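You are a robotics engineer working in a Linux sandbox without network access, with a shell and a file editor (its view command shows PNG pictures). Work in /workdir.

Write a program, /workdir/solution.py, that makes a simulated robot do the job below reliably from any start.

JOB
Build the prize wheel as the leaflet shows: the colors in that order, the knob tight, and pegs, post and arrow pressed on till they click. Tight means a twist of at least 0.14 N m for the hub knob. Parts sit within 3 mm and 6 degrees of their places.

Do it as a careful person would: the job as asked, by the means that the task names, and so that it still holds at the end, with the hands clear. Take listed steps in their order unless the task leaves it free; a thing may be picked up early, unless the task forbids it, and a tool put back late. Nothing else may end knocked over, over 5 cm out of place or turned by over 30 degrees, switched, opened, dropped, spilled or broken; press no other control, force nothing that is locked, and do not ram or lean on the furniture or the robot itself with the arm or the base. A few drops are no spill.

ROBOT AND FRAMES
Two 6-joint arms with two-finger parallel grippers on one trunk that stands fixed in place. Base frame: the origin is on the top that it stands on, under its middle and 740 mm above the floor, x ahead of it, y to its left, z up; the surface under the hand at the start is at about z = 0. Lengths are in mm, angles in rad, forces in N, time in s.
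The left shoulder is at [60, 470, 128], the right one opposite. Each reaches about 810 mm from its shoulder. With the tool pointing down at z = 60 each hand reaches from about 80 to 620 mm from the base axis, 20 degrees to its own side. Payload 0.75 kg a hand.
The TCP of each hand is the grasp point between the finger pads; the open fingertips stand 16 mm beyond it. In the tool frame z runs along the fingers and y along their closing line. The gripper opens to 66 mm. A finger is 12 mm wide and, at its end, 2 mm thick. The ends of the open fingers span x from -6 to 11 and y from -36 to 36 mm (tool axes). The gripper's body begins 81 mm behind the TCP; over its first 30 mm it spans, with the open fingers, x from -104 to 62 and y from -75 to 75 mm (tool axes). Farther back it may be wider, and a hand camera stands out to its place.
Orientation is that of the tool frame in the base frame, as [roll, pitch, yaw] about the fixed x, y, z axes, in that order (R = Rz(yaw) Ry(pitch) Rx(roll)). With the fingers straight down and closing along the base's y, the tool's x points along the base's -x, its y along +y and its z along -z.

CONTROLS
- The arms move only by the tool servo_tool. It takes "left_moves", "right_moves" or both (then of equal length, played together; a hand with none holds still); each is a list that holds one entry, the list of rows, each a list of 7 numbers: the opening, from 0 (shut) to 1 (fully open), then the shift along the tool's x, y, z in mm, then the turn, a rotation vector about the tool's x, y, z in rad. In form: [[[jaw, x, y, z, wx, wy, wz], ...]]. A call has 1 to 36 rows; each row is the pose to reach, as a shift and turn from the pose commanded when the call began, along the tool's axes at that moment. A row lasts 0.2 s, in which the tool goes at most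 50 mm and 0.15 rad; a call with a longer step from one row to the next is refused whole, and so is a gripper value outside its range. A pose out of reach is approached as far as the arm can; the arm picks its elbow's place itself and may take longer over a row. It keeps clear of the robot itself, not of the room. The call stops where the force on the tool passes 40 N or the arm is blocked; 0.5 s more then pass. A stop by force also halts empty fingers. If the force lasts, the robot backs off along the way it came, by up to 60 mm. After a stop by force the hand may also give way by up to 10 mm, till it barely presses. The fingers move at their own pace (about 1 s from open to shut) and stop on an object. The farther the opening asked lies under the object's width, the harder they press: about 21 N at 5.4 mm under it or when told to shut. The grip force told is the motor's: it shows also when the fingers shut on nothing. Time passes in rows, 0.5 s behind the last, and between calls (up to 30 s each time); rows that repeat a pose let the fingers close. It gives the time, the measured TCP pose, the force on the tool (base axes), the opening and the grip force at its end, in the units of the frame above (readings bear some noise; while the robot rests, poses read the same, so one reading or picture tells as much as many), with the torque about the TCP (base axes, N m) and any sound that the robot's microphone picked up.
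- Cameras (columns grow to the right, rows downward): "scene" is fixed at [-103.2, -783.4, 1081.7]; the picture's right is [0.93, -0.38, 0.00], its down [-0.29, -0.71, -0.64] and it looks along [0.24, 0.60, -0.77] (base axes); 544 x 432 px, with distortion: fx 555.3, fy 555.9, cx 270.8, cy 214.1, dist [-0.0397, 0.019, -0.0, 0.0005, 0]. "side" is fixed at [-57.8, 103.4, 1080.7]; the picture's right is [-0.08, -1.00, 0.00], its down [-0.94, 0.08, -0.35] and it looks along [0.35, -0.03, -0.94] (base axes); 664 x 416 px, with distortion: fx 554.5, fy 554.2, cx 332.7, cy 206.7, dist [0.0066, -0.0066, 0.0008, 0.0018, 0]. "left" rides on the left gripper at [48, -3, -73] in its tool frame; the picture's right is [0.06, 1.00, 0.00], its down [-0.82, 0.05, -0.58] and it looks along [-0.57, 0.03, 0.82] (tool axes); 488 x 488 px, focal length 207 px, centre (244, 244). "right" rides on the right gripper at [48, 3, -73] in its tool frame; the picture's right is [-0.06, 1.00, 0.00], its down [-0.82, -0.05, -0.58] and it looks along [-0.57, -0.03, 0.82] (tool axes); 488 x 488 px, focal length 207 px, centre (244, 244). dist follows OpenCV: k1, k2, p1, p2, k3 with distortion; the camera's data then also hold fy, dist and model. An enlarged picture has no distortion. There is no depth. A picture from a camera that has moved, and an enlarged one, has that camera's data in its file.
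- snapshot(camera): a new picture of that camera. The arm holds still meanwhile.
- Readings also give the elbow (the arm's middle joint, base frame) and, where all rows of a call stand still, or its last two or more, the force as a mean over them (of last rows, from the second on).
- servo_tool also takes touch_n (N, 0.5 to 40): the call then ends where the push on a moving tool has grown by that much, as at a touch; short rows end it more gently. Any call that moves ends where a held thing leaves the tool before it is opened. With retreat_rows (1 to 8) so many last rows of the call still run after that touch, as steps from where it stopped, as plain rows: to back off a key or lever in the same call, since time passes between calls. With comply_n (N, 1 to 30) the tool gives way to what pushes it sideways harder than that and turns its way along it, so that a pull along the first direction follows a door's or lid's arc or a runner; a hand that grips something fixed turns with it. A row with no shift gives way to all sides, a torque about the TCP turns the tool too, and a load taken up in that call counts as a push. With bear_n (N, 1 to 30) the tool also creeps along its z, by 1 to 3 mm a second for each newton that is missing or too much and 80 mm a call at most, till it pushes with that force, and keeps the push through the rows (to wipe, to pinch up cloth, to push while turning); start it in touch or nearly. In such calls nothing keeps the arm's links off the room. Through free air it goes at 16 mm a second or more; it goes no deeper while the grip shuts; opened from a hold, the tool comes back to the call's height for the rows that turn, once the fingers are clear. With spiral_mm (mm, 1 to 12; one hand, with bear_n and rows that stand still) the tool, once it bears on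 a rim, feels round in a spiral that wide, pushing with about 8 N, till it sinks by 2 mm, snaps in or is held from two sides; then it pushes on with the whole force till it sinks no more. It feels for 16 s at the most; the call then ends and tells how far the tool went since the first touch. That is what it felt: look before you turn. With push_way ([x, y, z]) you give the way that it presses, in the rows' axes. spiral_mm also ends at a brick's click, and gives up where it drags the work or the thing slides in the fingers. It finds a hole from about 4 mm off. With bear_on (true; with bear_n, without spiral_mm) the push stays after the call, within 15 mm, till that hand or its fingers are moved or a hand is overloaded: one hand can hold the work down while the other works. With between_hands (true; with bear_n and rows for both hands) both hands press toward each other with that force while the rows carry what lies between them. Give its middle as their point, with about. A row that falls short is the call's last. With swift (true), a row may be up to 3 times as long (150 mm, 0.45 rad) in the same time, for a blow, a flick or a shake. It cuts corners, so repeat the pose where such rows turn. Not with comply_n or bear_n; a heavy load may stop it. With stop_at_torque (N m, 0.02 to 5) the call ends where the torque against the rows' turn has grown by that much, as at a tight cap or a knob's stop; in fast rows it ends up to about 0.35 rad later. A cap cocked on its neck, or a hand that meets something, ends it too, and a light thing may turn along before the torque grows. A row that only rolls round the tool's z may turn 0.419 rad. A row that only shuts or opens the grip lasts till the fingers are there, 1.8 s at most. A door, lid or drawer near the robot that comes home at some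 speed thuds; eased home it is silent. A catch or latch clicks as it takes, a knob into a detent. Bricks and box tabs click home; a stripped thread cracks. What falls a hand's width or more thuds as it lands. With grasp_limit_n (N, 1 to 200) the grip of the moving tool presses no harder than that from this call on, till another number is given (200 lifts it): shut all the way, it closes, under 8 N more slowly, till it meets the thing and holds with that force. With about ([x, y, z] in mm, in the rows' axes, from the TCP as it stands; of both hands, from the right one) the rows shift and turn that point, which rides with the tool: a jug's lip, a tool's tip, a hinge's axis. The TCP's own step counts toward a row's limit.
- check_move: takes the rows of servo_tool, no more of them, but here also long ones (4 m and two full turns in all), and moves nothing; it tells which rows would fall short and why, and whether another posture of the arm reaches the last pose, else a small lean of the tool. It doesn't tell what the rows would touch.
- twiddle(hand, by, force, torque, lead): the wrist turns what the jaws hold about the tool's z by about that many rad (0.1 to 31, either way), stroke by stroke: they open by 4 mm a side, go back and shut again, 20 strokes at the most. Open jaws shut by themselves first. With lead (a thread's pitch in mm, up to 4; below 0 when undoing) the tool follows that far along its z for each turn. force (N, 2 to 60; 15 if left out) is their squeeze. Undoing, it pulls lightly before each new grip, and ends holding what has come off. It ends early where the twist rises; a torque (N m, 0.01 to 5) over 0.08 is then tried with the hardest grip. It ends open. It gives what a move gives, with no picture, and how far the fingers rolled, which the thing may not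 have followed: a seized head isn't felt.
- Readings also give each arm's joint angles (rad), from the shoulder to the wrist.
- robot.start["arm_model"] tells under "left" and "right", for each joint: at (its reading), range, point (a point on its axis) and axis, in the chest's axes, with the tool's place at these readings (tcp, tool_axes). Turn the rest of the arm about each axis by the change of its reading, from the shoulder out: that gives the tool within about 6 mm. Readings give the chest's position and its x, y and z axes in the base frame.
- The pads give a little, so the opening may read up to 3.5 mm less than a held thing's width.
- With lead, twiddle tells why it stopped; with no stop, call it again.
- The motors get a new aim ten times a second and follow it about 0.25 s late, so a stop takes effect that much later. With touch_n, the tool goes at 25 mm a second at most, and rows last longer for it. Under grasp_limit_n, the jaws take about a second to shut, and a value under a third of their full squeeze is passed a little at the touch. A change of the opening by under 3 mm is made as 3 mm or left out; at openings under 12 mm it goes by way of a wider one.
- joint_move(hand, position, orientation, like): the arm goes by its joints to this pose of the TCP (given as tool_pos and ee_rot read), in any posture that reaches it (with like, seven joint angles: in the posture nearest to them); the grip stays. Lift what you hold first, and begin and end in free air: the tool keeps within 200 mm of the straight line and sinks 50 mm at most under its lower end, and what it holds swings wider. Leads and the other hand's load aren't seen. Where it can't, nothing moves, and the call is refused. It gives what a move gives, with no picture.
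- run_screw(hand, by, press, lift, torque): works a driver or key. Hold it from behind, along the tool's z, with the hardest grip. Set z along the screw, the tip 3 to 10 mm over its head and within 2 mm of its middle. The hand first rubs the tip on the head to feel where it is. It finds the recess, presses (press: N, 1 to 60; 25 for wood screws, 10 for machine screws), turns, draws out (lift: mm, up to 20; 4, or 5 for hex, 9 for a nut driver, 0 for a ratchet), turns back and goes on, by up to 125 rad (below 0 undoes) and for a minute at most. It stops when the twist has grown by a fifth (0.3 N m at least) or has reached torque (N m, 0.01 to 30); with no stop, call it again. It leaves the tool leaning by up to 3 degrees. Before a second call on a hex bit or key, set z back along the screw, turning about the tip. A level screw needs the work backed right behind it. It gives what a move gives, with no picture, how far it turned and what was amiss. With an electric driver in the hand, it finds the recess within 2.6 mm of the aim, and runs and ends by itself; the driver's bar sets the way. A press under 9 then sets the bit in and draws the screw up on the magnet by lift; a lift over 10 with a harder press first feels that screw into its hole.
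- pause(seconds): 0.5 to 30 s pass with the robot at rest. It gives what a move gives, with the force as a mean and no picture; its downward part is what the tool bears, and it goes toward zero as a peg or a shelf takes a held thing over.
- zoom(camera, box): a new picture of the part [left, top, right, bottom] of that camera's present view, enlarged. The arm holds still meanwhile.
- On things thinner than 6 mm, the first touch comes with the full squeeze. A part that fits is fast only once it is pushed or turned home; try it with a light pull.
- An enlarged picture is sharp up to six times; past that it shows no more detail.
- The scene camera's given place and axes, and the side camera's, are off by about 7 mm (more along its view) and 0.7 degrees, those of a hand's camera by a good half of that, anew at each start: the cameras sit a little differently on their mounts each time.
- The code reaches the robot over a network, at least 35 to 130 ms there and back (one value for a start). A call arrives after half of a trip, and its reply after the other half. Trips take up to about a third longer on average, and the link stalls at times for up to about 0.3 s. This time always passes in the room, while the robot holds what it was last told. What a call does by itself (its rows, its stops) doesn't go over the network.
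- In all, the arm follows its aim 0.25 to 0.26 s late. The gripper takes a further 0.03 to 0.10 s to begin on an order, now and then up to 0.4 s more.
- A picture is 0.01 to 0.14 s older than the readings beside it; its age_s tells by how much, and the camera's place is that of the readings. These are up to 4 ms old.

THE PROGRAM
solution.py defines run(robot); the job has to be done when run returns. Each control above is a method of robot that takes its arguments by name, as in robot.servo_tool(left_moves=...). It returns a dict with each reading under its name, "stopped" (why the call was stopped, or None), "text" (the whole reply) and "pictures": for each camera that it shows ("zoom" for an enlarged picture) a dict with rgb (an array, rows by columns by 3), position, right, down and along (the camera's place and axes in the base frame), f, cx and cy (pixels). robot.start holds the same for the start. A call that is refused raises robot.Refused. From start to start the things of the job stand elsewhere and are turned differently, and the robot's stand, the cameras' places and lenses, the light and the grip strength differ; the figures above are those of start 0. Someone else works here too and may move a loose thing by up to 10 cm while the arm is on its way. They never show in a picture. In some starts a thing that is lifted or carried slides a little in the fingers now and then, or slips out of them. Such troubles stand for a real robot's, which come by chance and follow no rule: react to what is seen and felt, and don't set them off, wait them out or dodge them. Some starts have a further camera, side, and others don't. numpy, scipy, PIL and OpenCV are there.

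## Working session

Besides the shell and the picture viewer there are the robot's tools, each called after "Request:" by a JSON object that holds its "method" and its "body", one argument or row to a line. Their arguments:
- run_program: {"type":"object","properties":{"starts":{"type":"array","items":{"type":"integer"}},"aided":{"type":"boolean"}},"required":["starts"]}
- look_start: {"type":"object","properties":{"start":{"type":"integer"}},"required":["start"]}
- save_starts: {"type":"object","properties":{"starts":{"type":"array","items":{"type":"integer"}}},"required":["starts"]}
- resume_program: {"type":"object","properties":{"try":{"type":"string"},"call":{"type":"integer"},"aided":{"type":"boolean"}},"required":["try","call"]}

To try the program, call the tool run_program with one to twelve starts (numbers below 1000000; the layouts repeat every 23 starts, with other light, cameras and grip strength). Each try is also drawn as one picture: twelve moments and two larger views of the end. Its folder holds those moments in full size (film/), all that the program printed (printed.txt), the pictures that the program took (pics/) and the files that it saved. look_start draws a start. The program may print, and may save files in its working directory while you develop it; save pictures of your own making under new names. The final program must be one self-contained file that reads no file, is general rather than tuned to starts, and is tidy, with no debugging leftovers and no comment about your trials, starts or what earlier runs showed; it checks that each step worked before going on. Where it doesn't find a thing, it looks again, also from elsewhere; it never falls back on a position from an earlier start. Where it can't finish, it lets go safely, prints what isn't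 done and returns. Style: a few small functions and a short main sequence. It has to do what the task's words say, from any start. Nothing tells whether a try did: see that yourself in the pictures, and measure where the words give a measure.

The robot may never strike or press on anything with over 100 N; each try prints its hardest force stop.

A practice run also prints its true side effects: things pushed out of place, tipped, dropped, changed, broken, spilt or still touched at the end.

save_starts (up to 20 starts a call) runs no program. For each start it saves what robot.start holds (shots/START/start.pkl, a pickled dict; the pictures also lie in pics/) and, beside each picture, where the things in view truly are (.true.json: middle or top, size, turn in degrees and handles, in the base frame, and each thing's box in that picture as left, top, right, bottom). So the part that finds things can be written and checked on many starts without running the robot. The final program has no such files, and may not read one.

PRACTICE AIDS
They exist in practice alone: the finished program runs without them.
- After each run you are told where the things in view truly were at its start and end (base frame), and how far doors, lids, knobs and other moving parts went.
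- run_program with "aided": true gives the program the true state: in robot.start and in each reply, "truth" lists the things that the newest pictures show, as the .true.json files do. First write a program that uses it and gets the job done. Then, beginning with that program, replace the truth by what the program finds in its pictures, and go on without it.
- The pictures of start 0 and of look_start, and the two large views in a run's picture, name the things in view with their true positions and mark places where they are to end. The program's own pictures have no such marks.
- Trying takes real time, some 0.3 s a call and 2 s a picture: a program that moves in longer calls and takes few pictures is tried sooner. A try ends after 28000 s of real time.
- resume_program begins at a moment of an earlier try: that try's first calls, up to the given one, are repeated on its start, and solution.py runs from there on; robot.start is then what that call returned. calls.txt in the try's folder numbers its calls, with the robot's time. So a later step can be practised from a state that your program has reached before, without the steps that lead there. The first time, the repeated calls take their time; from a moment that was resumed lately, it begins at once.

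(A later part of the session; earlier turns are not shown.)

View /workdir/tmp/a.png

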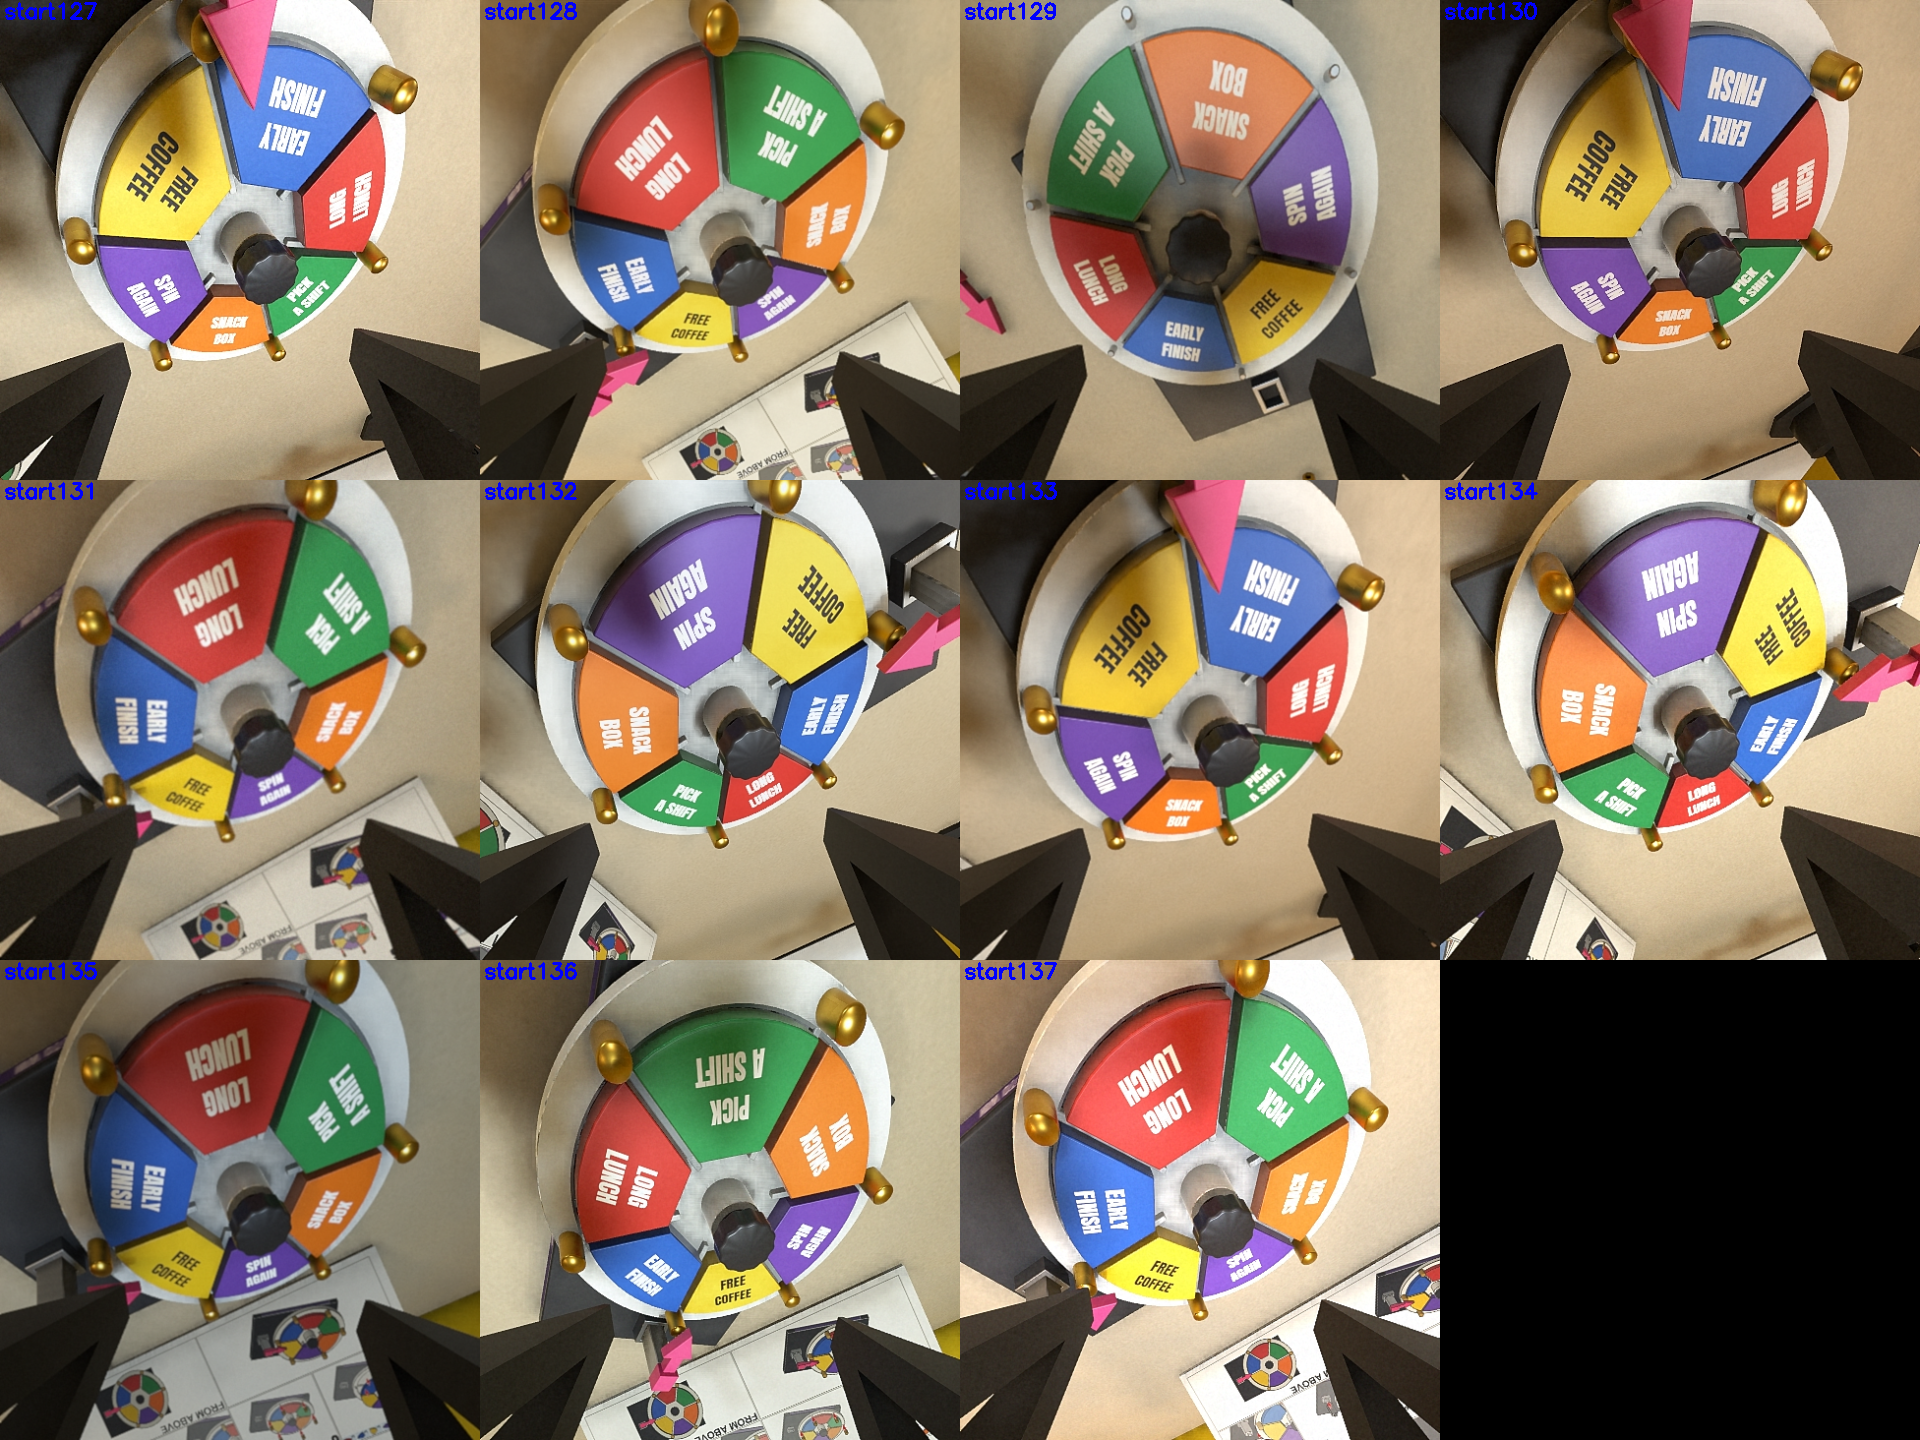

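```bash
cd /workdir && cat src/k_steps.py src/l_main.py
```

```text
# ---------------------------------------------------------------- putting a part on its seat

# how far to shift a part sideways, in turn, when it does not go in
MISSES = [(0, 0), (0, 0), *ring(1.2, 4), (0, 0), *ring(2.2, 5)]
# the hardest push on a part that clicks home; beyond it a peg would slide in the fingers
HARDEST = {"peg": 21, "post": 39, "arrow": 39}


def height_over(arm, seat):
    return apply(inv(seat), (arm.tool @ arm.carried)[:3, 3])[2]


def press_home(arm, seat):
    """Pushes the held thing down from a hover, harder step by step till it clicks; False if it does not find its way in."""
    def is_on_top():
        return height_over(arm, seat) > ENTRY[kind] - 4.7 and not arm.clicked

    kind = arm.held.kind
    arm.dip(height_over(arm, seat) - ENTRY[kind] + 4)
    for push in range(3, HARDEST[kind] + 1, 3):
        arm.bear(push)
        dbg('  push', push, apply(inv(seat), (arm.tool @ arm.carried)[:3, 3]), arm.reply[arm.name + '_force'])  #D
        if push == 9 and is_on_top() and kind != "peg":
            arm.feel()
            dbg('  push 99', apply(inv(seat), (arm.tool @ arm.carried)[:3, 3]))  #D
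        if push == 9 and is_on_top():
            return False
        if arm.clicked or height_over(arm, seat) < -3.5:
            break
    arm.bear(0)
    if not arm.clicked:
        raise Trouble(f"the {arm.held} does not click")
    return True


def slide_home(arm, seat):
    """Lowers the held thing from a hover; tells whether it went down to where it rests."""
    kind = arm.held.kind
    entry, rest = ENTRY[kind], THREAD if kind == "knob" else 0
    for depth in (5, 4, 3):
        arm.dip(depth)
        dbg('  dip', apply(inv(seat), (arm.tool @ arm.carried)[:3, 3]), arm.reply[arm.name + '_force'])  #D
        if height_over(arm, seat) < entry - 2.5:
            break
    else:
        return False
    if entry - rest > 10:
        arm.glide(raised(seat, -2) @ inv(arm.carried), 3)
    if height_over(arm, seat) > rest + 0.5:
        arm.dip(3)
    dbg('  down', apply(inv(seat), (arm.tool @ arm.carried)[:3, 3]), arm.reply[arm.name + '_force'])  #D
    return height_over(arm, seat) < rest + 2.5


def insert(bench, arm, parent, seat):
    """Brings the held thing over its seat and tries, looking anew each time, till it is home."""
    thing, entry = arm.held, ENTRY[arm.held.kind]

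    def tool(height):
        return raised(parent.pose @ seat, height) @ inv(arm.carried)

    def make_sure_of_hold():
        if not check_hold(arm) or bench.room().spare(apply(tool(0), np.r_[finger_points(arm.width), BODY]), 0) < -4:
            raise Trouble(f"the {thing} sits badly in the hand")

    for _ in range(6):
        bench.travel(arm, tool(entry))
        make_sure_of_hold()
        views = [look_past(arm, parent.middle, 330)]
        if not locate(bench, views, parent, 3) and thing.kind != "disc":
            raise Trouble(f"the {parent} is not where it was")
        come_down(arm, tool(entry + 12))
        make_sure_of_hold()
        locate(bench, views + [look_past(arm, apply(parent.pose @ seat, Z * entry), 110)], parent, 1)
        arm.hover(pose((*MISSES[thing.tries % len(MISSES)], 0)) @ tool(entry), arm.carried[:3, 3], 0.45)
        if (press_home if thing.kind in SNAP_FITS else slide_home)(arm, parent.pose @ seat):
            return
        thing.tries += 1
        dbg('RETRY', thing)  #D
    raise Trouble(f"the {thing} does not go in")


def confirm(bench, arm, thing):
    """Checks by a picture that a part that was let go is on its seat."""
    parent, seat = thing.seat
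    views = [arm.look(apply(parent.pose @ seat, extent(thing.kind)[0]), extent(thing.kind)[1] + 60)]
    thing.parent, thing.place = parent, raised(seat, thing.thread)
    locate(bench, views, parent, 1)
    if not check_seat(bench, views, thing):
        raise Trouble(f"the {thing} is not on its seat")


# ---------------------------------------------------------------- screwing the knob on

THREAD, PITCH, STROKE = 7.4, 1.25, 2.8
# the wrist's torque when the knob is tight, with a margin for the joint's friction
TIGHT = 0.31


def knob_joints(arm, knob):
    """The joint angles that put the fingers deep on the mounted knob; None out of reach."""
    return arm.model.joints(pose(apply(knob.parent.pose @ knob.seat[1], Z * (max(knob.thread, 0) + 16))) @ DOWN)


def knob_hold(arm, knob):
    """The tool's pose on the mounted knob, with the wrist turned back."""
    q = knob_joints(arm, knob)
    if strain(arm, q) == np.inf:
        raise Trouble("the knob is out of reach")
    return arm.model.tool(np.r_[q[:5], -STROKE])


def regrip(arm, knob):
    """Opens the fingers, turns the wrist back and shuts them on the knob."""
    arm.follow([arm.command()] * 2)
    arm.grip(46)
    arm.roll(-STROKE)
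    arm.hover(raised(knob_hold(arm, knob), -3.5), np.zeros(3), 0.8)
    arm.grip(0)


def stroke(arm, knob):
    """Turns the knob, pushing it down, till the wrist's end or till the fingers slip; tells whether it got tight."""
    slips = 0
    while arm.goal[5] < STROKE - 0.05 and slips < 3:
        if arm.width < 28:
            raise Trouble("the knob slipped out of the fingers")
        gently = min(0.03 + 0.3 * (arm.goal[5] + STROKE), 0.15)
        step = min(1.4 if knob.thread > 1.2 else gently, STROKE - arm.goal[5])
        arm.roll(arm.goal[5] + step, 0.3, push=7)
        knob.thread -= PITCH * step / (2 * np.pi)
        twist = -forward(arm.name, arm.q)[:3, 2] @ arm.reply[arm.name + "_moment"]
        dbg('  roll', knob.thread, twist, arm.width, arm.tool[:3, 3]) if twist > 0.12 or arm.goal[5] > STROKE - 0.05 else 0  #D
        if twist > TIGHT:
            return True
        slips += twist > 0.17
    return False


def tighten(bench, knob):
    """Runs the knob down its thread, stroke by stroke, till it is tight and a look shows it down on the hub."""
    arm = min(bench.arms, key=lambda arm: strain(arm, knob_joints(arm, knob)))
    arm.jaw = 46
    bench.travel(arm, knob_hold(arm, knob))
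    locate(bench, [arm.look(knob.middle, 330)], knob.parent, 3)
    come_down(arm, raised(knob_hold(arm, knob), 4))
    for _ in range(14):
        regrip(arm, knob)
        if stroke(arm, knob):
            break
    else:
        raise Trouble("the knob does not get tight")
    arm.relax()
    let_go(arm, 10)
    knob.thread = 0
    confirm(bench, arm, knob)
    knob.tight, bench.home = knob.thread == 0, bench.hub


# ---------------------------------------------------------------- moving the wheel a little

def free_shifts(bench):
    """The shifts that the wheel has room for, to places 4 cm from its home."""
    room = bench.room(*(thing for thing in bench.things if thing.parent or norm(bench.to_plate(thing)) < 2))
    outline = np.r_[surface(PLATE_CORNER * (-1, -1, 1), PLATE_CORNER, 5), np.insert(circle(102, AXLE), 2, DISC_HEIGHT, 1)]
    outline, shifts = apply(bench.all("base")[0].pose, outline), np.insert(ring(38, 24), 2, 0, 1) - bench.slid
    return [shift for shift in shifts if all(room.spare(outline + shift * share, 3) > 0 for share in np.linspace(0.2, 1, 6))]


def push_hold(arm, knob, shift, side):
    """The pose of the open hand round the knob, leaning back, from which one finger pushes it along a shift."""
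    outward = (knob.middle - shoulder(arm.name)) * (1, 1, 0)
    lean = np.cross(Z, outward) * (shift @ outward) / (outward @ outward) / (2 * HAND)
    return pose(apply(knob.pose, Z * 3), lean) @ flat(0, 0, np.arctan2(shift[1], shift[0]) + side * np.pi / 2) @ DOWN @ pose(-TIPS)


def swing(arm, shift):
    """Moves the fingertips by a shift with the first joint and the wrist alone, whose friction reads as little force."""
    end = apply(arm.tool, TIPS) + shift
    for _ in range(4):
        rest = (end - apply(arm.tool, TIPS))[:2]
        if norm(rest) > 3:
            turn, pitch = np.linalg.solve(jacobian(arm.name, arm.q)[:2, [0, 4]], 0.9 * rest)
            arm.play([arm.goal + np.array([turn, 0, 0, 0, pitch, turn]) * share for share in eased(int(norm(rest) / 3) + 2)])
        dbg('  swing', end - apply(arm.tool, TIPS), arm.reply[arm.name + '_force'], truth(arm, ['base', 'knob']))  #D
    arm.relax()


def slide_wheel(bench, way):
    """Pushes the wheel by its tight knob along a way, as far as there is room; tells whether it could."""
    if not any(knob.tight for knob in bench.all("knob")):
        return False
    base, knob, way = bench.all("base")[0], bench.all("knob")[0], way / norm(way[:2])
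    room, shifts = bench.room(knob), [shift for shift in free_shifts(bench) if shift @ way > 10]
    cost, *best = min(((room.approach_cost(arm, push_hold(arm, knob, shift, side), 46, 20) - shift @ way, arm, shift, side)
                       for arm, shift, side in itertools.product(bench.arms, shifts, (1, -1))), key=cheapest, default=(np.inf,))
    if cost == np.inf:
        return False
    arm, shift, side = best
    arm.jaw, slack = 46, 5 * shift / norm(shift)
    bench.travel(arm, push_hold(arm, knob, shift, side))
    if not locate(bench, [arm.look(knob.middle, 330)], knob.parent, 3):
        raise Trouble("the wheel is not where it was")
    come_down(arm, push_hold(arm, knob, shift, side))
    arm.relax()
    dbg('slide', arm.name, shift, truth(arm, ['base', 'knob']))  #D
    swing(arm, apply(knob.pose, Z * 3) + shift + slack - apply(arm.tool, TIPS))
    base.pose = pose((apply(arm.tool, TIPS) - slack - knob.middle) * (1, 1, 0)) @ base.pose
    let_go(arm, 10)
    look_over(bench, [])
    return True


# ---------------------------------------------------------------- the job

ORDER = "bearing", "disc", "knob", "wedge", "peg", "post", "arrow"


def pocket(bench, wedge):
    """A wedge's place on the disc: its colour keeps the angle that the leaflet gives it."""
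    mounted = next((other for other in bench.all("wedge") if other.parent), None)
    turn = yaw_of(mounted.place) - bench.colours[mounted.colour] if mounted else -SIXTH * round(yaw_of(bench.all("disc")[0].place) / SIXTH)
    angle = bench.colours[wedge.colour] + turn
    return flat(0, 0, angle - wrap(angle - SIXTH / 2, SIXTH)) @ pose((WEDGE_RADIUS, 0, POCKET_FLOOR))


def seats_of(bench, thing):
    """What a part goes on, and the poses there in which it may be let go."""
    base, disc = bench.all("base")[0], bench.all("disc")[0]
    if thing.kind == "wedge":
        return disc, [pocket(bench, thing) @ pose((26.3, 0, 0.3), Y * 0.1) @ pose(-X * 25.5)]
    if thing.kind == "peg":
        free = [stud for stud in STUDS if all(norm(peg.place[:2, 3] - stud) > 5 for peg in bench.all("peg") if peg.parent)]
        return disc, [flat(*stud, yaw, RIM_TOP) for stud in free for yaw in TURNS[::1 + (len(free) > 2)]]
    if thing.kind == "knob":
        return disc, [flat(0, 0, yaw, 30.8) for yaw in TURNS]
    spot, yaws, height = {"bearing": (AXLE, TURNS, PLATE_TOP), "disc": (AXLE, TURNS[::4], DISC_HEIGHT),
                          "post": (SOCKET, (0, np.pi), PLATE_TOP), "arrow": (SOCKET, (np.pi,), 72.5)}[thing.kind]
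    return base, [flat(*spot, yaw, height) for yaw in yaws]


def mount(bench, thing):
    """Puts a part on its seat, or else where a hand can take it better."""
    parent, seats = (None, []) if thing.in_the_way else seats_of(bench, thing)
    arm, grip, target, final = approach(bench, thing, parent, seats)
    thing.shunned.append((arm, grip))
    take(arm, thing, grip)
    if not final:
        set_down(bench, arm, target)
        thing.shunned.pop()
        return
    seat = inv(parent.pose) @ target
    thing.seat, thing.thread = (parent, pocket(bench, thing) if thing.kind == "wedge" else seat), THREAD * (thing.kind == "knob")
    try:
        insert(bench, arm, parent, seat)
    except Trouble:
        if not arm.clicked:
            raise
    if thing.kind in SNAP_FITS:
        arm.held, (thing.parent, thing.place) = None, thing.seat
    let_go(arm, RELEASE[thing.kind] - 1)
    if thing.kind not in SNAP_FITS:
        confirm(bench, arm, thing)


def mark_hemmed_parts(bench):
    """Marks the parts that lie so near the base that the wheel would get in the hand's way."""
    for thing in bench.things:
        if thing.kind in ORDER[2:] and norm(thing.middle - bench.hub) < 230:
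            gone = [other for other in bench.things if other.kind in ORDER[:ORDER.index(thing.kind) + 1]]
            now, later = (min((cost + grip.cost for (_, grip), (cost, _) in pick_options(room, bench.arms, thing).items()), default=np.inf)
                          for room in (bench.room(thing), bench.room_with_wheel(*gone)))
            thing.in_the_way = later > now + 3
            dbg('hemmed', thing, now, later) if later > now + 1 else 0  #D


def next_part(bench):
    """The part whose turn it is; None when all are on."""
    for thing in bench.things:
        if thing.in_the_way:
            return thing
    for kind in ORDER:
        for yaw in (0.4, -0.4, 1.2, None):
            if len(bench.all(kind)) == PARTS[kind] and (bench.colours or kind != "wedge"):
                break
            if yaw is None:
                raise Trouble(f"a {kind} was not found" if bench.colours else "the leaflet was not found")
            bench.views = survey(bench, SURVEY + SECOND_SURVEY, 240, yaw)
            find_parts(bench, True)
        waiting = [thing for thing in bench.all(kind) if not thing.parent or (kind == "knob" and not thing.tight)]
        if waiting:
            return min(waiting, key=lambda thing: thing.troubles)
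    return None


def recover(bench, thing, trouble):
    """Gets ready for another try at a part."""
    print(f"trouble with the {thing}: {trouble}")
    dbg('TROUBLE', trouble)  #D
    checkpoint(bench, 'trouble')  #D
    thing.troubles += 1
    thing.in_the_way &= thing.troubles < 3
    for _ in range(5):
        try:
            free_hands(bench)
            look_over(bench, [thing] * (thing.kind not in SNAP_FITS))
            if trouble.way is not None:
                slide_wheel(bench, trouble.way)
            if not thing.parent and not verify(bench, thing):
                find_again(bench, thing)
            return
        except Trouble as further:
            print("and then:", further)
            dbg('FURTHER', further)  #D
            trouble = further
    raise trouble


def build(bench):
    for _ in range(80):
        thing = next_part(bench)
        if thing is None:
            look_over(bench, bench.all("wedge"))
            thing = next_part(bench)
        if thing is None or thing.troubles > 7:
            return
        try:
            (tighten if thing.parent else mount)(bench, thing)
            if thing.kind == "wedge" and all(wedge.parent for wedge in bench.all("wedge")):
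                look_over(bench, bench.all("wedge"))
            checkpoint(bench, str(thing))  #D
        except Trouble as trouble:
            recover(bench, thing, trouble)


def finish(bench):
    """Brings the hands clear and tells what is not done."""
    for arm in bench.arms:
        try:
            if arm.held:
                lower_and_let_go(bench, arm, arm.tool)
            bench.park(arm)
        except Trouble as trouble:
            print(trouble)
    for kind in ORDER:
        count = PARTS[kind] - sum(thing.parent is not None and (kind != "knob" or thing.tight) for thing in bench.all(kind))
        if count:
            print(f"not done: {count} x {kind}")


def run(robot):
    robot = Tap(robot)  #D
    bench = Bench(robot)
    try:
        get_to_know(bench)
        mark_hemmed_parts(bench)
        checkpoint(bench, 'known')  #D
        build(bench)
    except Trouble as trouble:
        print("giving up:", trouble)
    finish(bench)
```

```bash
cd /workdir && cat lab/lib.py lab/s11.py; cat build.sh resume.sh; ls runs/056_start129 runs/056_start129/pics | head -60; sed -n 1,249p src/f_find.py
```

```text
"""offline helpers: loads src as one namespace"""
import sys, glob, pickle, os
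sys.path.insert(0,'/workdir')
for _f in sorted(glob.glob('/workdir/src/*.py')):
    exec(compile(open(_f).read(),_f,'exec'),globals())
from mont import montage
_V=View
class View(_V):
    def __init__(s,picture,arm,width=None):
        if width is None: return _V.__init__(s,picture,arm)
        import types
        axes=np.array([picture["right"],picture["down"],picture["along"]]).T; cam=pose(picture["position"],Rotation.from_matrix(axes).as_rotvec())
        _V.__init__(s,picture,types.SimpleNamespace(name=arm,width=width,q=backward(arm,cam@inv(CAMERA[arm])),model=Model(arm))); s.camera=cam; s.free[:]=1
np.set_printoptions(precision=3, suppress=True, linewidth=200)
def draw(view, items, scale=2, crop=None, col=(0,0,255)):
    im=cv2.resize(np.ascontiguousarray(view.rgb[...,::-1]),None,fx=scale,fy=scale,interpolation=cv2.INTER_CUBIC)
    P=[]
    for shape,where,*o in items:
        p,_=visible_edges(view,shape,where,*o)
        if not len(p): continue
        px=view.pixel(apply(where,p))*scale; P.append(px)
        for u in px: cv2.circle(im,tuple(np.int32((u-0.5)*16)),14,col,-1,cv2.LINE_AA,4)
    if crop and P:
        P=np.concatenate(P); c=(P.min(0)+P.max(0))/2; h=(P.max(0)-P.min(0)).max()/2+crop
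        im=cv2.getRectSubPix(im,(int(2*h),int(2*h)),tuple(c))
    return im
def runlog(run):
    return pickle.load(open(glob.glob('/workdir/runs/%s*/log.pkl'%run)[0],'rb'))
def views_of(log):
    out=[]; last=log[0][2]
    for k,(m,a,r) in enumerate(log):
        if m in('snapshot','zoom'):
            n=a['camera']; v=View(r['pictures']['zoom' if m=='zoom' else n],n,last[n+'_gripper_width']); v.call=k; v.zoom=m=='zoom'; v.truth=r.get('truth')
            out.append(v)
        elif 'left_tool_pos' in r: last=r
    return out
def bgr(v): return np.ascontiguousarray(v.rgb[...,::-1])
def dbg(*a): print('   ',*a)
def stream(path):
    with open(path,'rb') as f:
        while True:
            try: yield pickle.load(f)
            except EOFError: return
def rundir(run): return sorted(glob.glob('/workdir/runs/%s*'%run))[0]
def newlog(run): return {c:(m,a,r) for c,m,a,r in stream(rundir(run)+'/log.pks')}
def pic(r): return r['pictures'].get('zoom') or list(r['pictures'].values())[0]
def fitviews(run,calls=None,kind=None):
    log=newlog(run)
    for d in stream(rundir(run)+'/fits.pks'):
        if (calls is None or d['call'] in calls) and kind in (None,d['kind']) and log[d['call']][0] in('zoom','snapshot'):
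            m,a,r=log[d['call']]; v=View(pic(r),a['camera'],d['width']); v.camera=d['camera']; v.free=np.unpackbits(d['free'])[:v.free.size].reshape(v.free.shape)
            d['others']=[(SHAPES[k],w) for k,w in d['others'] if k]; yield v,d
def ck(run,call=None):
    fs=sorted(glob.glob(rundir(run)+'/ck_*.pkl'),key=lambda f:int(f.split('_')[-1][:-4]))
    return pickle.load(open(fs[0] if call is None else rundir(run)+'/ck_%d.pkl'%call,'rb'))
def models_of(run):
    M={}
    for a in ck(run)['arms']: M[a['name']]=Model(a['name']); M[a['name']].errors=a['errors']; M[a['name']].longer=a.get('longer',1.5)
    return M
def qread(n,r): return backward(n,pose(r[n+'_tool_pos'],Rotation.from_euler('xyz',r[n+'_ee_rot']).as_rotvec()))
def offline(run,call):
    st=ck(run,call); b=Bench.__new__(Bench); b.colours,b.leaflet,b.views=st['colours'],(leaflet_steps(424),st['leaflet']),[]; b.home=st.get('home')
    b.things=[Thing(t['kind'],t['place']) for t in st['things']]; b.arms=[]
    for t,d in zip(b.things,st['things']): vars(t).update(d); t.parent=None if d['parent'] is None else b.things[d['parent']]; t.seat=t.seat and (b.things[t.seat[0]],t.seat[1])
    for d in st['arms']:
        a=Arm.__new__(Arm); vars(a).update(d); a.model=Model(a.name); a.model.errors=d['errors']; a.model.longer=d.get('longer',1.5); a.held=None if d['held'] is None else b.things[d['held']]; b.arms.append(a)
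    return b
from lib import *
import re, multiprocessing as mp
def one(run):
    log=newlog(run); first=min(int(f.split('_')[-1][:-4]) for f in glob.glob(rundir(run)+'/ck_*.pkl')); b=offline(run,first)
    old=[t for t in b.things]; arms={a.name:a for a in b.arms}; views=[]
    for c in sorted(log):
        if c>first: break
        m,a,r=log[c]
        if m=='snapshot': views.append(View(pic(r),arms[a['camera']]))
        elif m!='zoom':
            for n in arms: arms[n].q=qread(n,r); arms[n].width=r[n+'_gripper_width']
    b.things=[old[0]]; board=SHAPES['leaflet'],b.leaflet[1]; out=[]
    for kind,count in list(PARTS.items())[1:]:
        F=search(views,kind,b.solids()+[board],count+4); row=[]
        for t in F:
            true=any(o.kind==kind and norm(o.middle-t.middle)<10 for o in old)
            row.append('%s%.2f'%('' if true else '!(%d,%d)'%tuple(t.middle[:2]),t.share))
        b.things+=[t for t in F if any(o.kind==kind and norm(o.middle-t.middle)<10 for o in old)]
        out.append(kind[:2]+':'+','.join(row)+(' MISSING' if len(b.all(kind))<count else ''))
    return run+' '+' | '.join(out)
if __name__=='__main__':
    cv2.setNumThreads(1)
    runs=[d.split('/')[-1] for d in sorted(glob.glob('/workdir/runs/052_*')+glob.glob('/workdir/runs/046_start[134]*'))]
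    with mp.Pool(4) as p:
        for r in p.imap(one,runs): print(r,flush=True)
#!/bin/sh
# usage: build.sh [dev files...]   (no dev files: the final program, debug lines stripped)
if [ $# = 0 ]; then cat src/*.py | grep -v '#D$' > solution.py; else cat src/*.py "$@" > solution.py; fi; python3 names.py
#!/bin/sh
# usage: resume.sh run_dir call dev_file : builds solution.py that restores the checkpoint (dev_file defines go(bench))
python3 - "$@" <<'PY'
import sys,base64,glob
d=sorted(glob.glob('/workdir/runs/%s*'%sys.argv[1]))[0]
open('/workdir/tmp/res.py','w').write('BLOB=%r\ndef run(robot):\n    go(restore(robot,BLOB))\n'%base64.b64encode(open('%s/ck_%s.pkl'%(d,sys.argv[2]),'rb').read()))
print(d.split('/')[-1])
PY
./build.sh dev/tap.py $3 tmp/res.py
runs/056_start129:
calls.txt
film
film.png
pics
printed.txt
solution.py

runs/056_start129/pics:
000_left.json
000_left.png
000_right.json
000_right.png
000_scene.json
000_scene.png
000_side.json
000_side.png
006_left.json
006_left.png
009_left.json
009_left.png
011_left.json
011_left.png
014_left.json
014_left.png
016_left.json
016_left.png
019_left.json
019_left.png
021_left.json
021_left.png
025_right.json
025_right.png
028_right.json
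028_right.png
030_right.json
030_right.png
033_right.json
033_right.png
035_right.json
035_right.png
038_right.json
038_right.png
040_right.json
040_right.png
044_left.json
044_left.png
047_left.json
047_left.png
049_left.json
049_left.png
052_left.json
052_left.png
055_left.json
055_left.png
057_left.json
057_left.png
063_right.json
063_right.png
065_right.json


# ---------------------------------------------------------------- finding things on the table

HUES = {"red": 357, "orange": 22, "yellow": 47, "green": 138, "blue": 218, "purple": 268}
PINK, BRASS = 343, 40
TABLE = np.array([[-40.0, -600], [680, 600]])
MAST = [Prism(circle(54), 0, 70), Prism(circle(36), 70, 150), Prism(circle(22), 150, 900)]
ARM_FOOT = [Prism(circle(104), 0, 30), Prism(circle(80), 30, 150), Prism(circle(50), 150, 300)]
WALL = [Prism(box(20, 1500, (790, 0)), 0, 900)]
FIXTURES = [(MAST + WALL, np.eye(4)), *((ARM_FOOT, flat(*shoulder(name)[:2])) for name in SIDE)]
# how a kind lies on the table, the usual way first: its pose, the height of its outline, the period of its turn, a step of that
RESTS = {"base": [(np.eye(4), PLATE_TOP, 2 * np.pi, 0.07)], "disc": [(np.eye(4), RIM_TOP, SIXTH, 0.07)],
         "wedge": [(np.eye(4), 14, 2 * np.pi, 0.15)], "arrow": [(np.eye(4), 9, 2 * np.pi, 0.15)],
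         "knob": [(np.eye(4), 20, 1, 1)], "bearing": [(np.eye(4), 12, 1, 1)],
         "peg": [(LYING, 6.5, np.pi, 0.27), (np.eye(4), 20, 1, 1)],
         "post": [(np.eye(4), 54.5, np.pi, 0.27), (flat(-31, 0, np.pi / 2, 6.9) @ pose(turn=X * np.pi / 2), 13.8, np.pi, 0.15),
                  (pose((-31, 0, 9.65), Y * np.pi / 2), 19.3, np.pi, 0.15)]}


def usual_rest(kind):
    return RESTS[kind][0][0]


def rest_of(kind, where):
    """The way of lying that is nearest to a pose."""
    return max((rest for rest, *_ in RESTS[kind]), key=lambda rest: rest[2, :3] @ where[2, :3])


class Thing:
    """A part. Once it is mounted on a parent, its place counts in that parent's frame."""

    def __init__(self, kind, where, rest=None):
        self.kind, self.shape, self.place, self.rest = kind, SHAPES[kind], where, rest
        self.parent = self.colour = self.hue = self.seat = None
        self.tight = self.in_the_way = False
        self.share, self.thread, self.tries, self.troubles, self.shunned = 1.0, 0.0, 0, 0, []

    def __str__(self):
        return f"{self.colour} {self.kind}" if self.colour else self.kind

    @property
    def pose(self):
        return self.parent.pose @ self.place if self.parent else self.place

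    @pose.setter
    def pose(self, where):
        self.place = inv(self.parent.pose) @ where if self.parent else where

    @property
    def levelled(self):
        """Its pose, set truly on the table unless it lies on something else."""
        if self.rest is None:
            return self.pose
        where = self.pose @ inv(self.rest)
        return flat(*where[:2, 3], yaw_of(where)) @ self.rest

    @property
    def solid(self):
        return self.shape, self.pose

    @property
    def middle(self):
        return apply(self.pose, extent(self.kind)[0])


def extent(kind):
    """The middle of a kind's shape, and its length from corner to corner."""
    points = np.concatenate([prism.points for prism in SHAPES[kind]])
    return (points.min(0) + points.max(0)) / 2, norm(points.max(0) - points.min(0))


def hue_gap(hue, other):
    return abs(wrap(hue - other, 360))


def same_hue(hue, other):
    """Whether two hues may be of one thing; a shadow shifts the cool ones more."""
    return hue_gap(hue, other) < (20 if hue_gap(other, 20) < 45 else 36)


def tint(views, thing):
    """The hue, saturation and brightness of a thing, as medians over the views; what is nearly black counts as grey."""
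    prism = thing.shape[0]
    points = prism.points if thing.kind == "peg" else prism.points[len(prism.corners):]
    points = apply(thing.pose, np.concatenate([points.mean(0) + (points - points.mean(0)) * k for k in (0.6, 0.75)]))
    colours = np.concatenate([view.colours(points) for view in views] + [np.zeros((1, 3))])
    hue, saturation, value = cv2.cvtColor(np.median(colours, 0).astype(np.float32)[None, None] / 255, cv2.COLOR_RGB2HSV)[0, 0]
    return hue, saturation * min(value / 0.3, 1), value


def looks_right(views, thing):
    hue, saturation, value = tint(views, thing)
    if not thing.colour:
        thing.hue = hue
    return {"wedge": same_hue(hue, thing.hue) and saturation > (0.5 if hue_gap(hue, 35) < 25 else 0.2),
            "arrow": hue_gap(hue, PINK) < 24 and saturation > 0.3,
            "peg": hue_gap(hue, BRASS) < 14 and saturation > 0.5, "knob": value < 0.45 and saturation < 0.5,
            "base": value < 0.6 and saturation < 0.4}.get(thing.kind, saturation < 0.65)


def name_colours(wedges):
    misses = [[hue_gap(wedge.hue, hue) ** 2 for hue in HUES.values()] for wedge in wedges]
    for row, column in zip(*optimize.linear_sum_assignment(misses)):
        wedges[row].colour = list(HUES)[column]


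def near(views, point, most=4):
    """The closest views that show a point."""
    shown = [view for view in views if view.sees(point[None])[0] and norm(point - view.eye) < 2.2 * view.eye[2] + 60]
    return sorted(shown, key=lambda view: norm(point - view.eye) / view.focal)[:most]


def edge_map(views, pieces, grid, cell):
    """The views' edges on a level grid, outside some convex pieces: strength and doubled direction, as a complex number."""
    total, cover = np.zeros(grid.shape[:2], np.complex64), np.zeros(grid.shape[:2], np.float32)
    for view in views:
        mask = view.free.copy()
        for points in pieces:
            view.cover(mask, points, 2)
        pixels, distance = view.pixel(grid), norm(grid - view.eye)
        seen = cv2.erode(view.sample(mask, pixels, cv2.BORDER_CONSTANT), np.ones((3, 3))) * (distance < 2.2 * view.eye[2] + 60)
        level = cv2.GaussianBlur(view.sample(view.smooth, pixels), (0, 0), 0.7)
        tensor = ((cv2.Sobel(level, -1, 0, 1) + 1j * cv2.Sobel(level, -1, 1, 0)) ** 2).sum(2) / 64
        floor = (7 * np.minimum(cell * view.focal / distance, 1.5)) ** 2
        weight = seen * (300 / distance) ** 3
        total += tensor / (abs(tensor) + floor) * weight
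        cover += weight
    return total / (cover + 0.05)


def likely_places(views, kind, solids, area, count, cell, way=0, level=0):
    """The poses in an area where the outline of a kind, lying one of its ways at a level, matches the views' edges best."""
    rest, height, period, step = RESTS[kind][way]
    grid = np.stack([*np.meshgrid(*(np.arange(a, b, cell) for a, b in area.T), indexing="ij")], -1)
    grid = np.insert(grid, 2, height + level, -1).astype(np.float32)
    pieces = [apply(where, prism.points) for shape, where in solids for prism in shape]
    edges = edge_map(views, [points for points in pieces if points[:, 2].max() > level + 6], grid, cell)
    parts = [cv2.GaussianBlur(np.ascontiguousarray(part), (0, 0), 0.8) for part in (edges.real, edges.imag)]
    points, ways = (np.concatenate(a) for a in zip(*(p.edges(apply(inv(rest), Z * 3000), cell / 2) for p in SHAPES[kind])))
    points, ways = apply(rest, points), ways @ rest[:3, :3].T
    keep = (abs(points[:, 2] - height) < 5) & (norm(ways[:, :2]) > 0.3)
    points, ways, half = points[keep, :2], ways[keep, :2], int(norm(points[:, :2]).max() / cell) + 2
    yaws, scores = np.arange(0, period, step), []
    for yaw in yaws:
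        kernel = np.zeros((2 * half + 1,) * 2, np.complex64)
        across = turned(ways, yaw + np.pi / 2) @ [1, 1j]
        np.add.at(kernel, tuple((turned(points, yaw) / cell + half).round().astype(int).T), (across / abs(across)) ** 2)
        scores.append(sum(cv2.filter2D(part, -1, np.ascontiguousarray(k), borderType=cv2.BORDER_CONSTANT)
                          for part, k in zip(parts, (kernel.real, kernel.imag))).astype(np.float16))
    best, which = np.max(scores, 0).astype(np.float32), np.argmax(scores, 0)
    peaks = np.argwhere((best == ndimage.maximum_filter(best, int(14 / cell) | 1)) & (best > 0.12 * len(points)))
    peaks = sorted(map(tuple, peaks), key=lambda peak: -best[peak])[:count]
    return [flat(*grid[peak][:2], yaws[which[peak]], level) @ rest for peak in peaks]


def shows_hole(views, where):
    """Whether the dark bore of a peg is seen where this pose has it."""
    bore = apply(where, np.insert(ring(1.6, 8), 2, 0, 1))
    return any((view.colours(bore).max(1) < 30).any() for view in views if apply(inv(where), view.eye)[2] < 0)


def turned_round(kind, where):
    middle = apply(where, extent(kind)[0])
    return pose(middle, Z * np.pi) @ pose(-middle) @ where


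def right_way_round(view, where, before):
    """A lying peg's pose with its round end where the outline and the bore show it; in doubt, where it was before."""
    def merit(way):
        return view.contrast(apply(way, points)) + 0.03 * shows_hole([view], way) + 0.005 * way[:3, 2] @ before[:3, 2]

    points = np.concatenate([prism.points for prism in SHAPES["peg"]])
    return max((way @ pose(Z * shift) for way in (where, turned_round("peg", where)) for shift in np.arange(-3, 3.1, 0.2)), key=merit)


def settle(views, kind, guess, solids, slack, reach):
    """The best fit of a kind near a guess; a base, or a peg or post that lies, is also tried the other way round.

    False fits tend to hide behind other things, so hidden edges beyond a quarter count as missed."""
    ways = [guess] + [turned_round(kind, guess)] * int(kind == "base" or (kind in ("peg", "post") and guess[2, 2] < 0.5))
    solids = [solid for solid in solids if norm(solid[1][:2, 3] - guess[:2, 3]) < 260]
    best = max((fit_part(views, kind, way, slack, reach, solids) for way in ways),
               key=lambda result: result.share + 0.1 * shows_hole(views, result.pose) if kind == "peg" else result.merit())
    if kind == "peg" and len(views) == 1 and len(ways) == 2:
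        best = fit(views, SHAPES[kind], right_way_round(views[0], best.pose, guess), (1, 1, 0.05, 0.002, 0.002, 0.05), 1, solids)
    edges = sum(len(visible_edges(view, SHAPES[kind], best.pose)[0]) for view in views if kind != "base")
    return Fit(best.pose, best.info, best.count, max(best.total, 0.75 * edges))


def search(views, kind, solids, count, area=TABLE, least=0.6, way=0, level=0):
    """Up to count things of a kind that the views show apart from the known solids, the surest first."""
    found = []
    for guess in likely_places(views, kind, solids, area, count + 14, 3.0 if kind in ("base", "disc") else 1.5, way, level):
        thing = Thing(kind, guess, None if level else RESTS[kind][way][0])
        close = near(views, thing.middle)
        if close and looks_right(close, thing):
            result = settle(close, kind, guess, solids, (3, 3, 3, 0.1, 0.1, 0.15) if level else (3, 3, 0.3, 0.002, 0.002, 0.15), 3)
            thing.pose, thing.share = result.pose, result.share
            if result.share > least and result.count >= 12:
                found.append(thing)
    kept = []
    for thing in sorted(found, key=lambda thing: -thing.share):
        if all(norm(thing.middle - other.middle) > 12 for other in kept):
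            kept.append(thing)
    return kept[:count]


def colour_wheels(view):
    """Rings of six patches of the wedges' colours in a picture, each as the patches' pixels by colour."""
    hue, saturation, value = cv2.split(cv2.cvtColor(view.rgb.astype(np.float32) / 255, cv2.COLOR_RGB2HSV))
    nearest = np.argmin([hue_gap(hue, h) for h in HUES.values()], 0)
    patches = []
    for k, colour in enumerate(HUES):
        vivid = (saturation > (0.62 if colour in ("orange", "yellow") else 0.35)) & (value > 0.15) & (view.free > 0)
        mask = cv2.morphologyEx((vivid & (nearest == k)).astype(np.uint8), cv2.MORPH_OPEN, np.ones((3, 3)))
        _, _, stats, centres = cv2.connectedComponentsWithStats(mask)
        patches.append(centres[1:][stats[1:, 4] > 15] + 0.5)
    for seed in patches[3] if all(map(len, patches)) else ():
        spots = np.tile(seed, (6, 1))
        for _ in range(2):
            spots = np.array([found[norm(found - spots.mean(0)).argmin()] for found in patches])
        order = np.argsort(np.arctan2(*(spots - spots.mean(0)).T[::-1]))
        wheel = spots[order] - spots.mean(0)
        if norm(wheel + np.roll(wheel, 3, 0)).max() < 0.3 * norm(wheel).mean():
            yield {list(HUES)[k]: spots[k] for k in order}


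def find_leaflet(views):
    """The leaflet, and the angle of each colour on its wheel "from above", counted from the side of the arrow."""
    centre = np.array([48.0, -90, 0])
    options = []
    for view in views:
        for wheel in colour_wheels(view):
            pixels = np.array(list(wheel.values()))
            spot = view.on_level(pixels.mean(0), apply(LEANING, centre)[2])
            rays = view.on_level(pixels, 0) - view.eye
            for yaw in np.arange(-0.8, 0.81, 0.04):
                sheet = flat(0, 0, yaw) @ LEANING
                sheet[:3, 3] = spot - sheet[:3, :3] @ centre
                hits = view.eye + rays * ((spot - view.eye) @ sheet[:3, 2] / (rays @ sheet[:3, 2]))[:, None]
                spokes = (apply(inv(sheet), hits) - centre) @ [1j, -1, 0]
                options.append((abs(spokes - 20 * np.exp(1j * (wrap(-np.angle(spokes) + SIXTH / 2, SIXTH) + np.angle(spokes)))).mean(),
                                sheet, dict(zip(wheel, np.angle(spokes)))))
    for miss, sheet, angles in sorted(options, key=cheapest)[:12:3]:
        result = fit(near(views, apply(sheet, (100, 0, 0)), 8), SHAPES["leaflet"], sheet, (12, 12, 1, 0.003, 0.003, 0.1), 25)
        if miss < 2.5 and result.share > 0.6:
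            return Thing("leaflet", result.pose), angles
    return None, None
```

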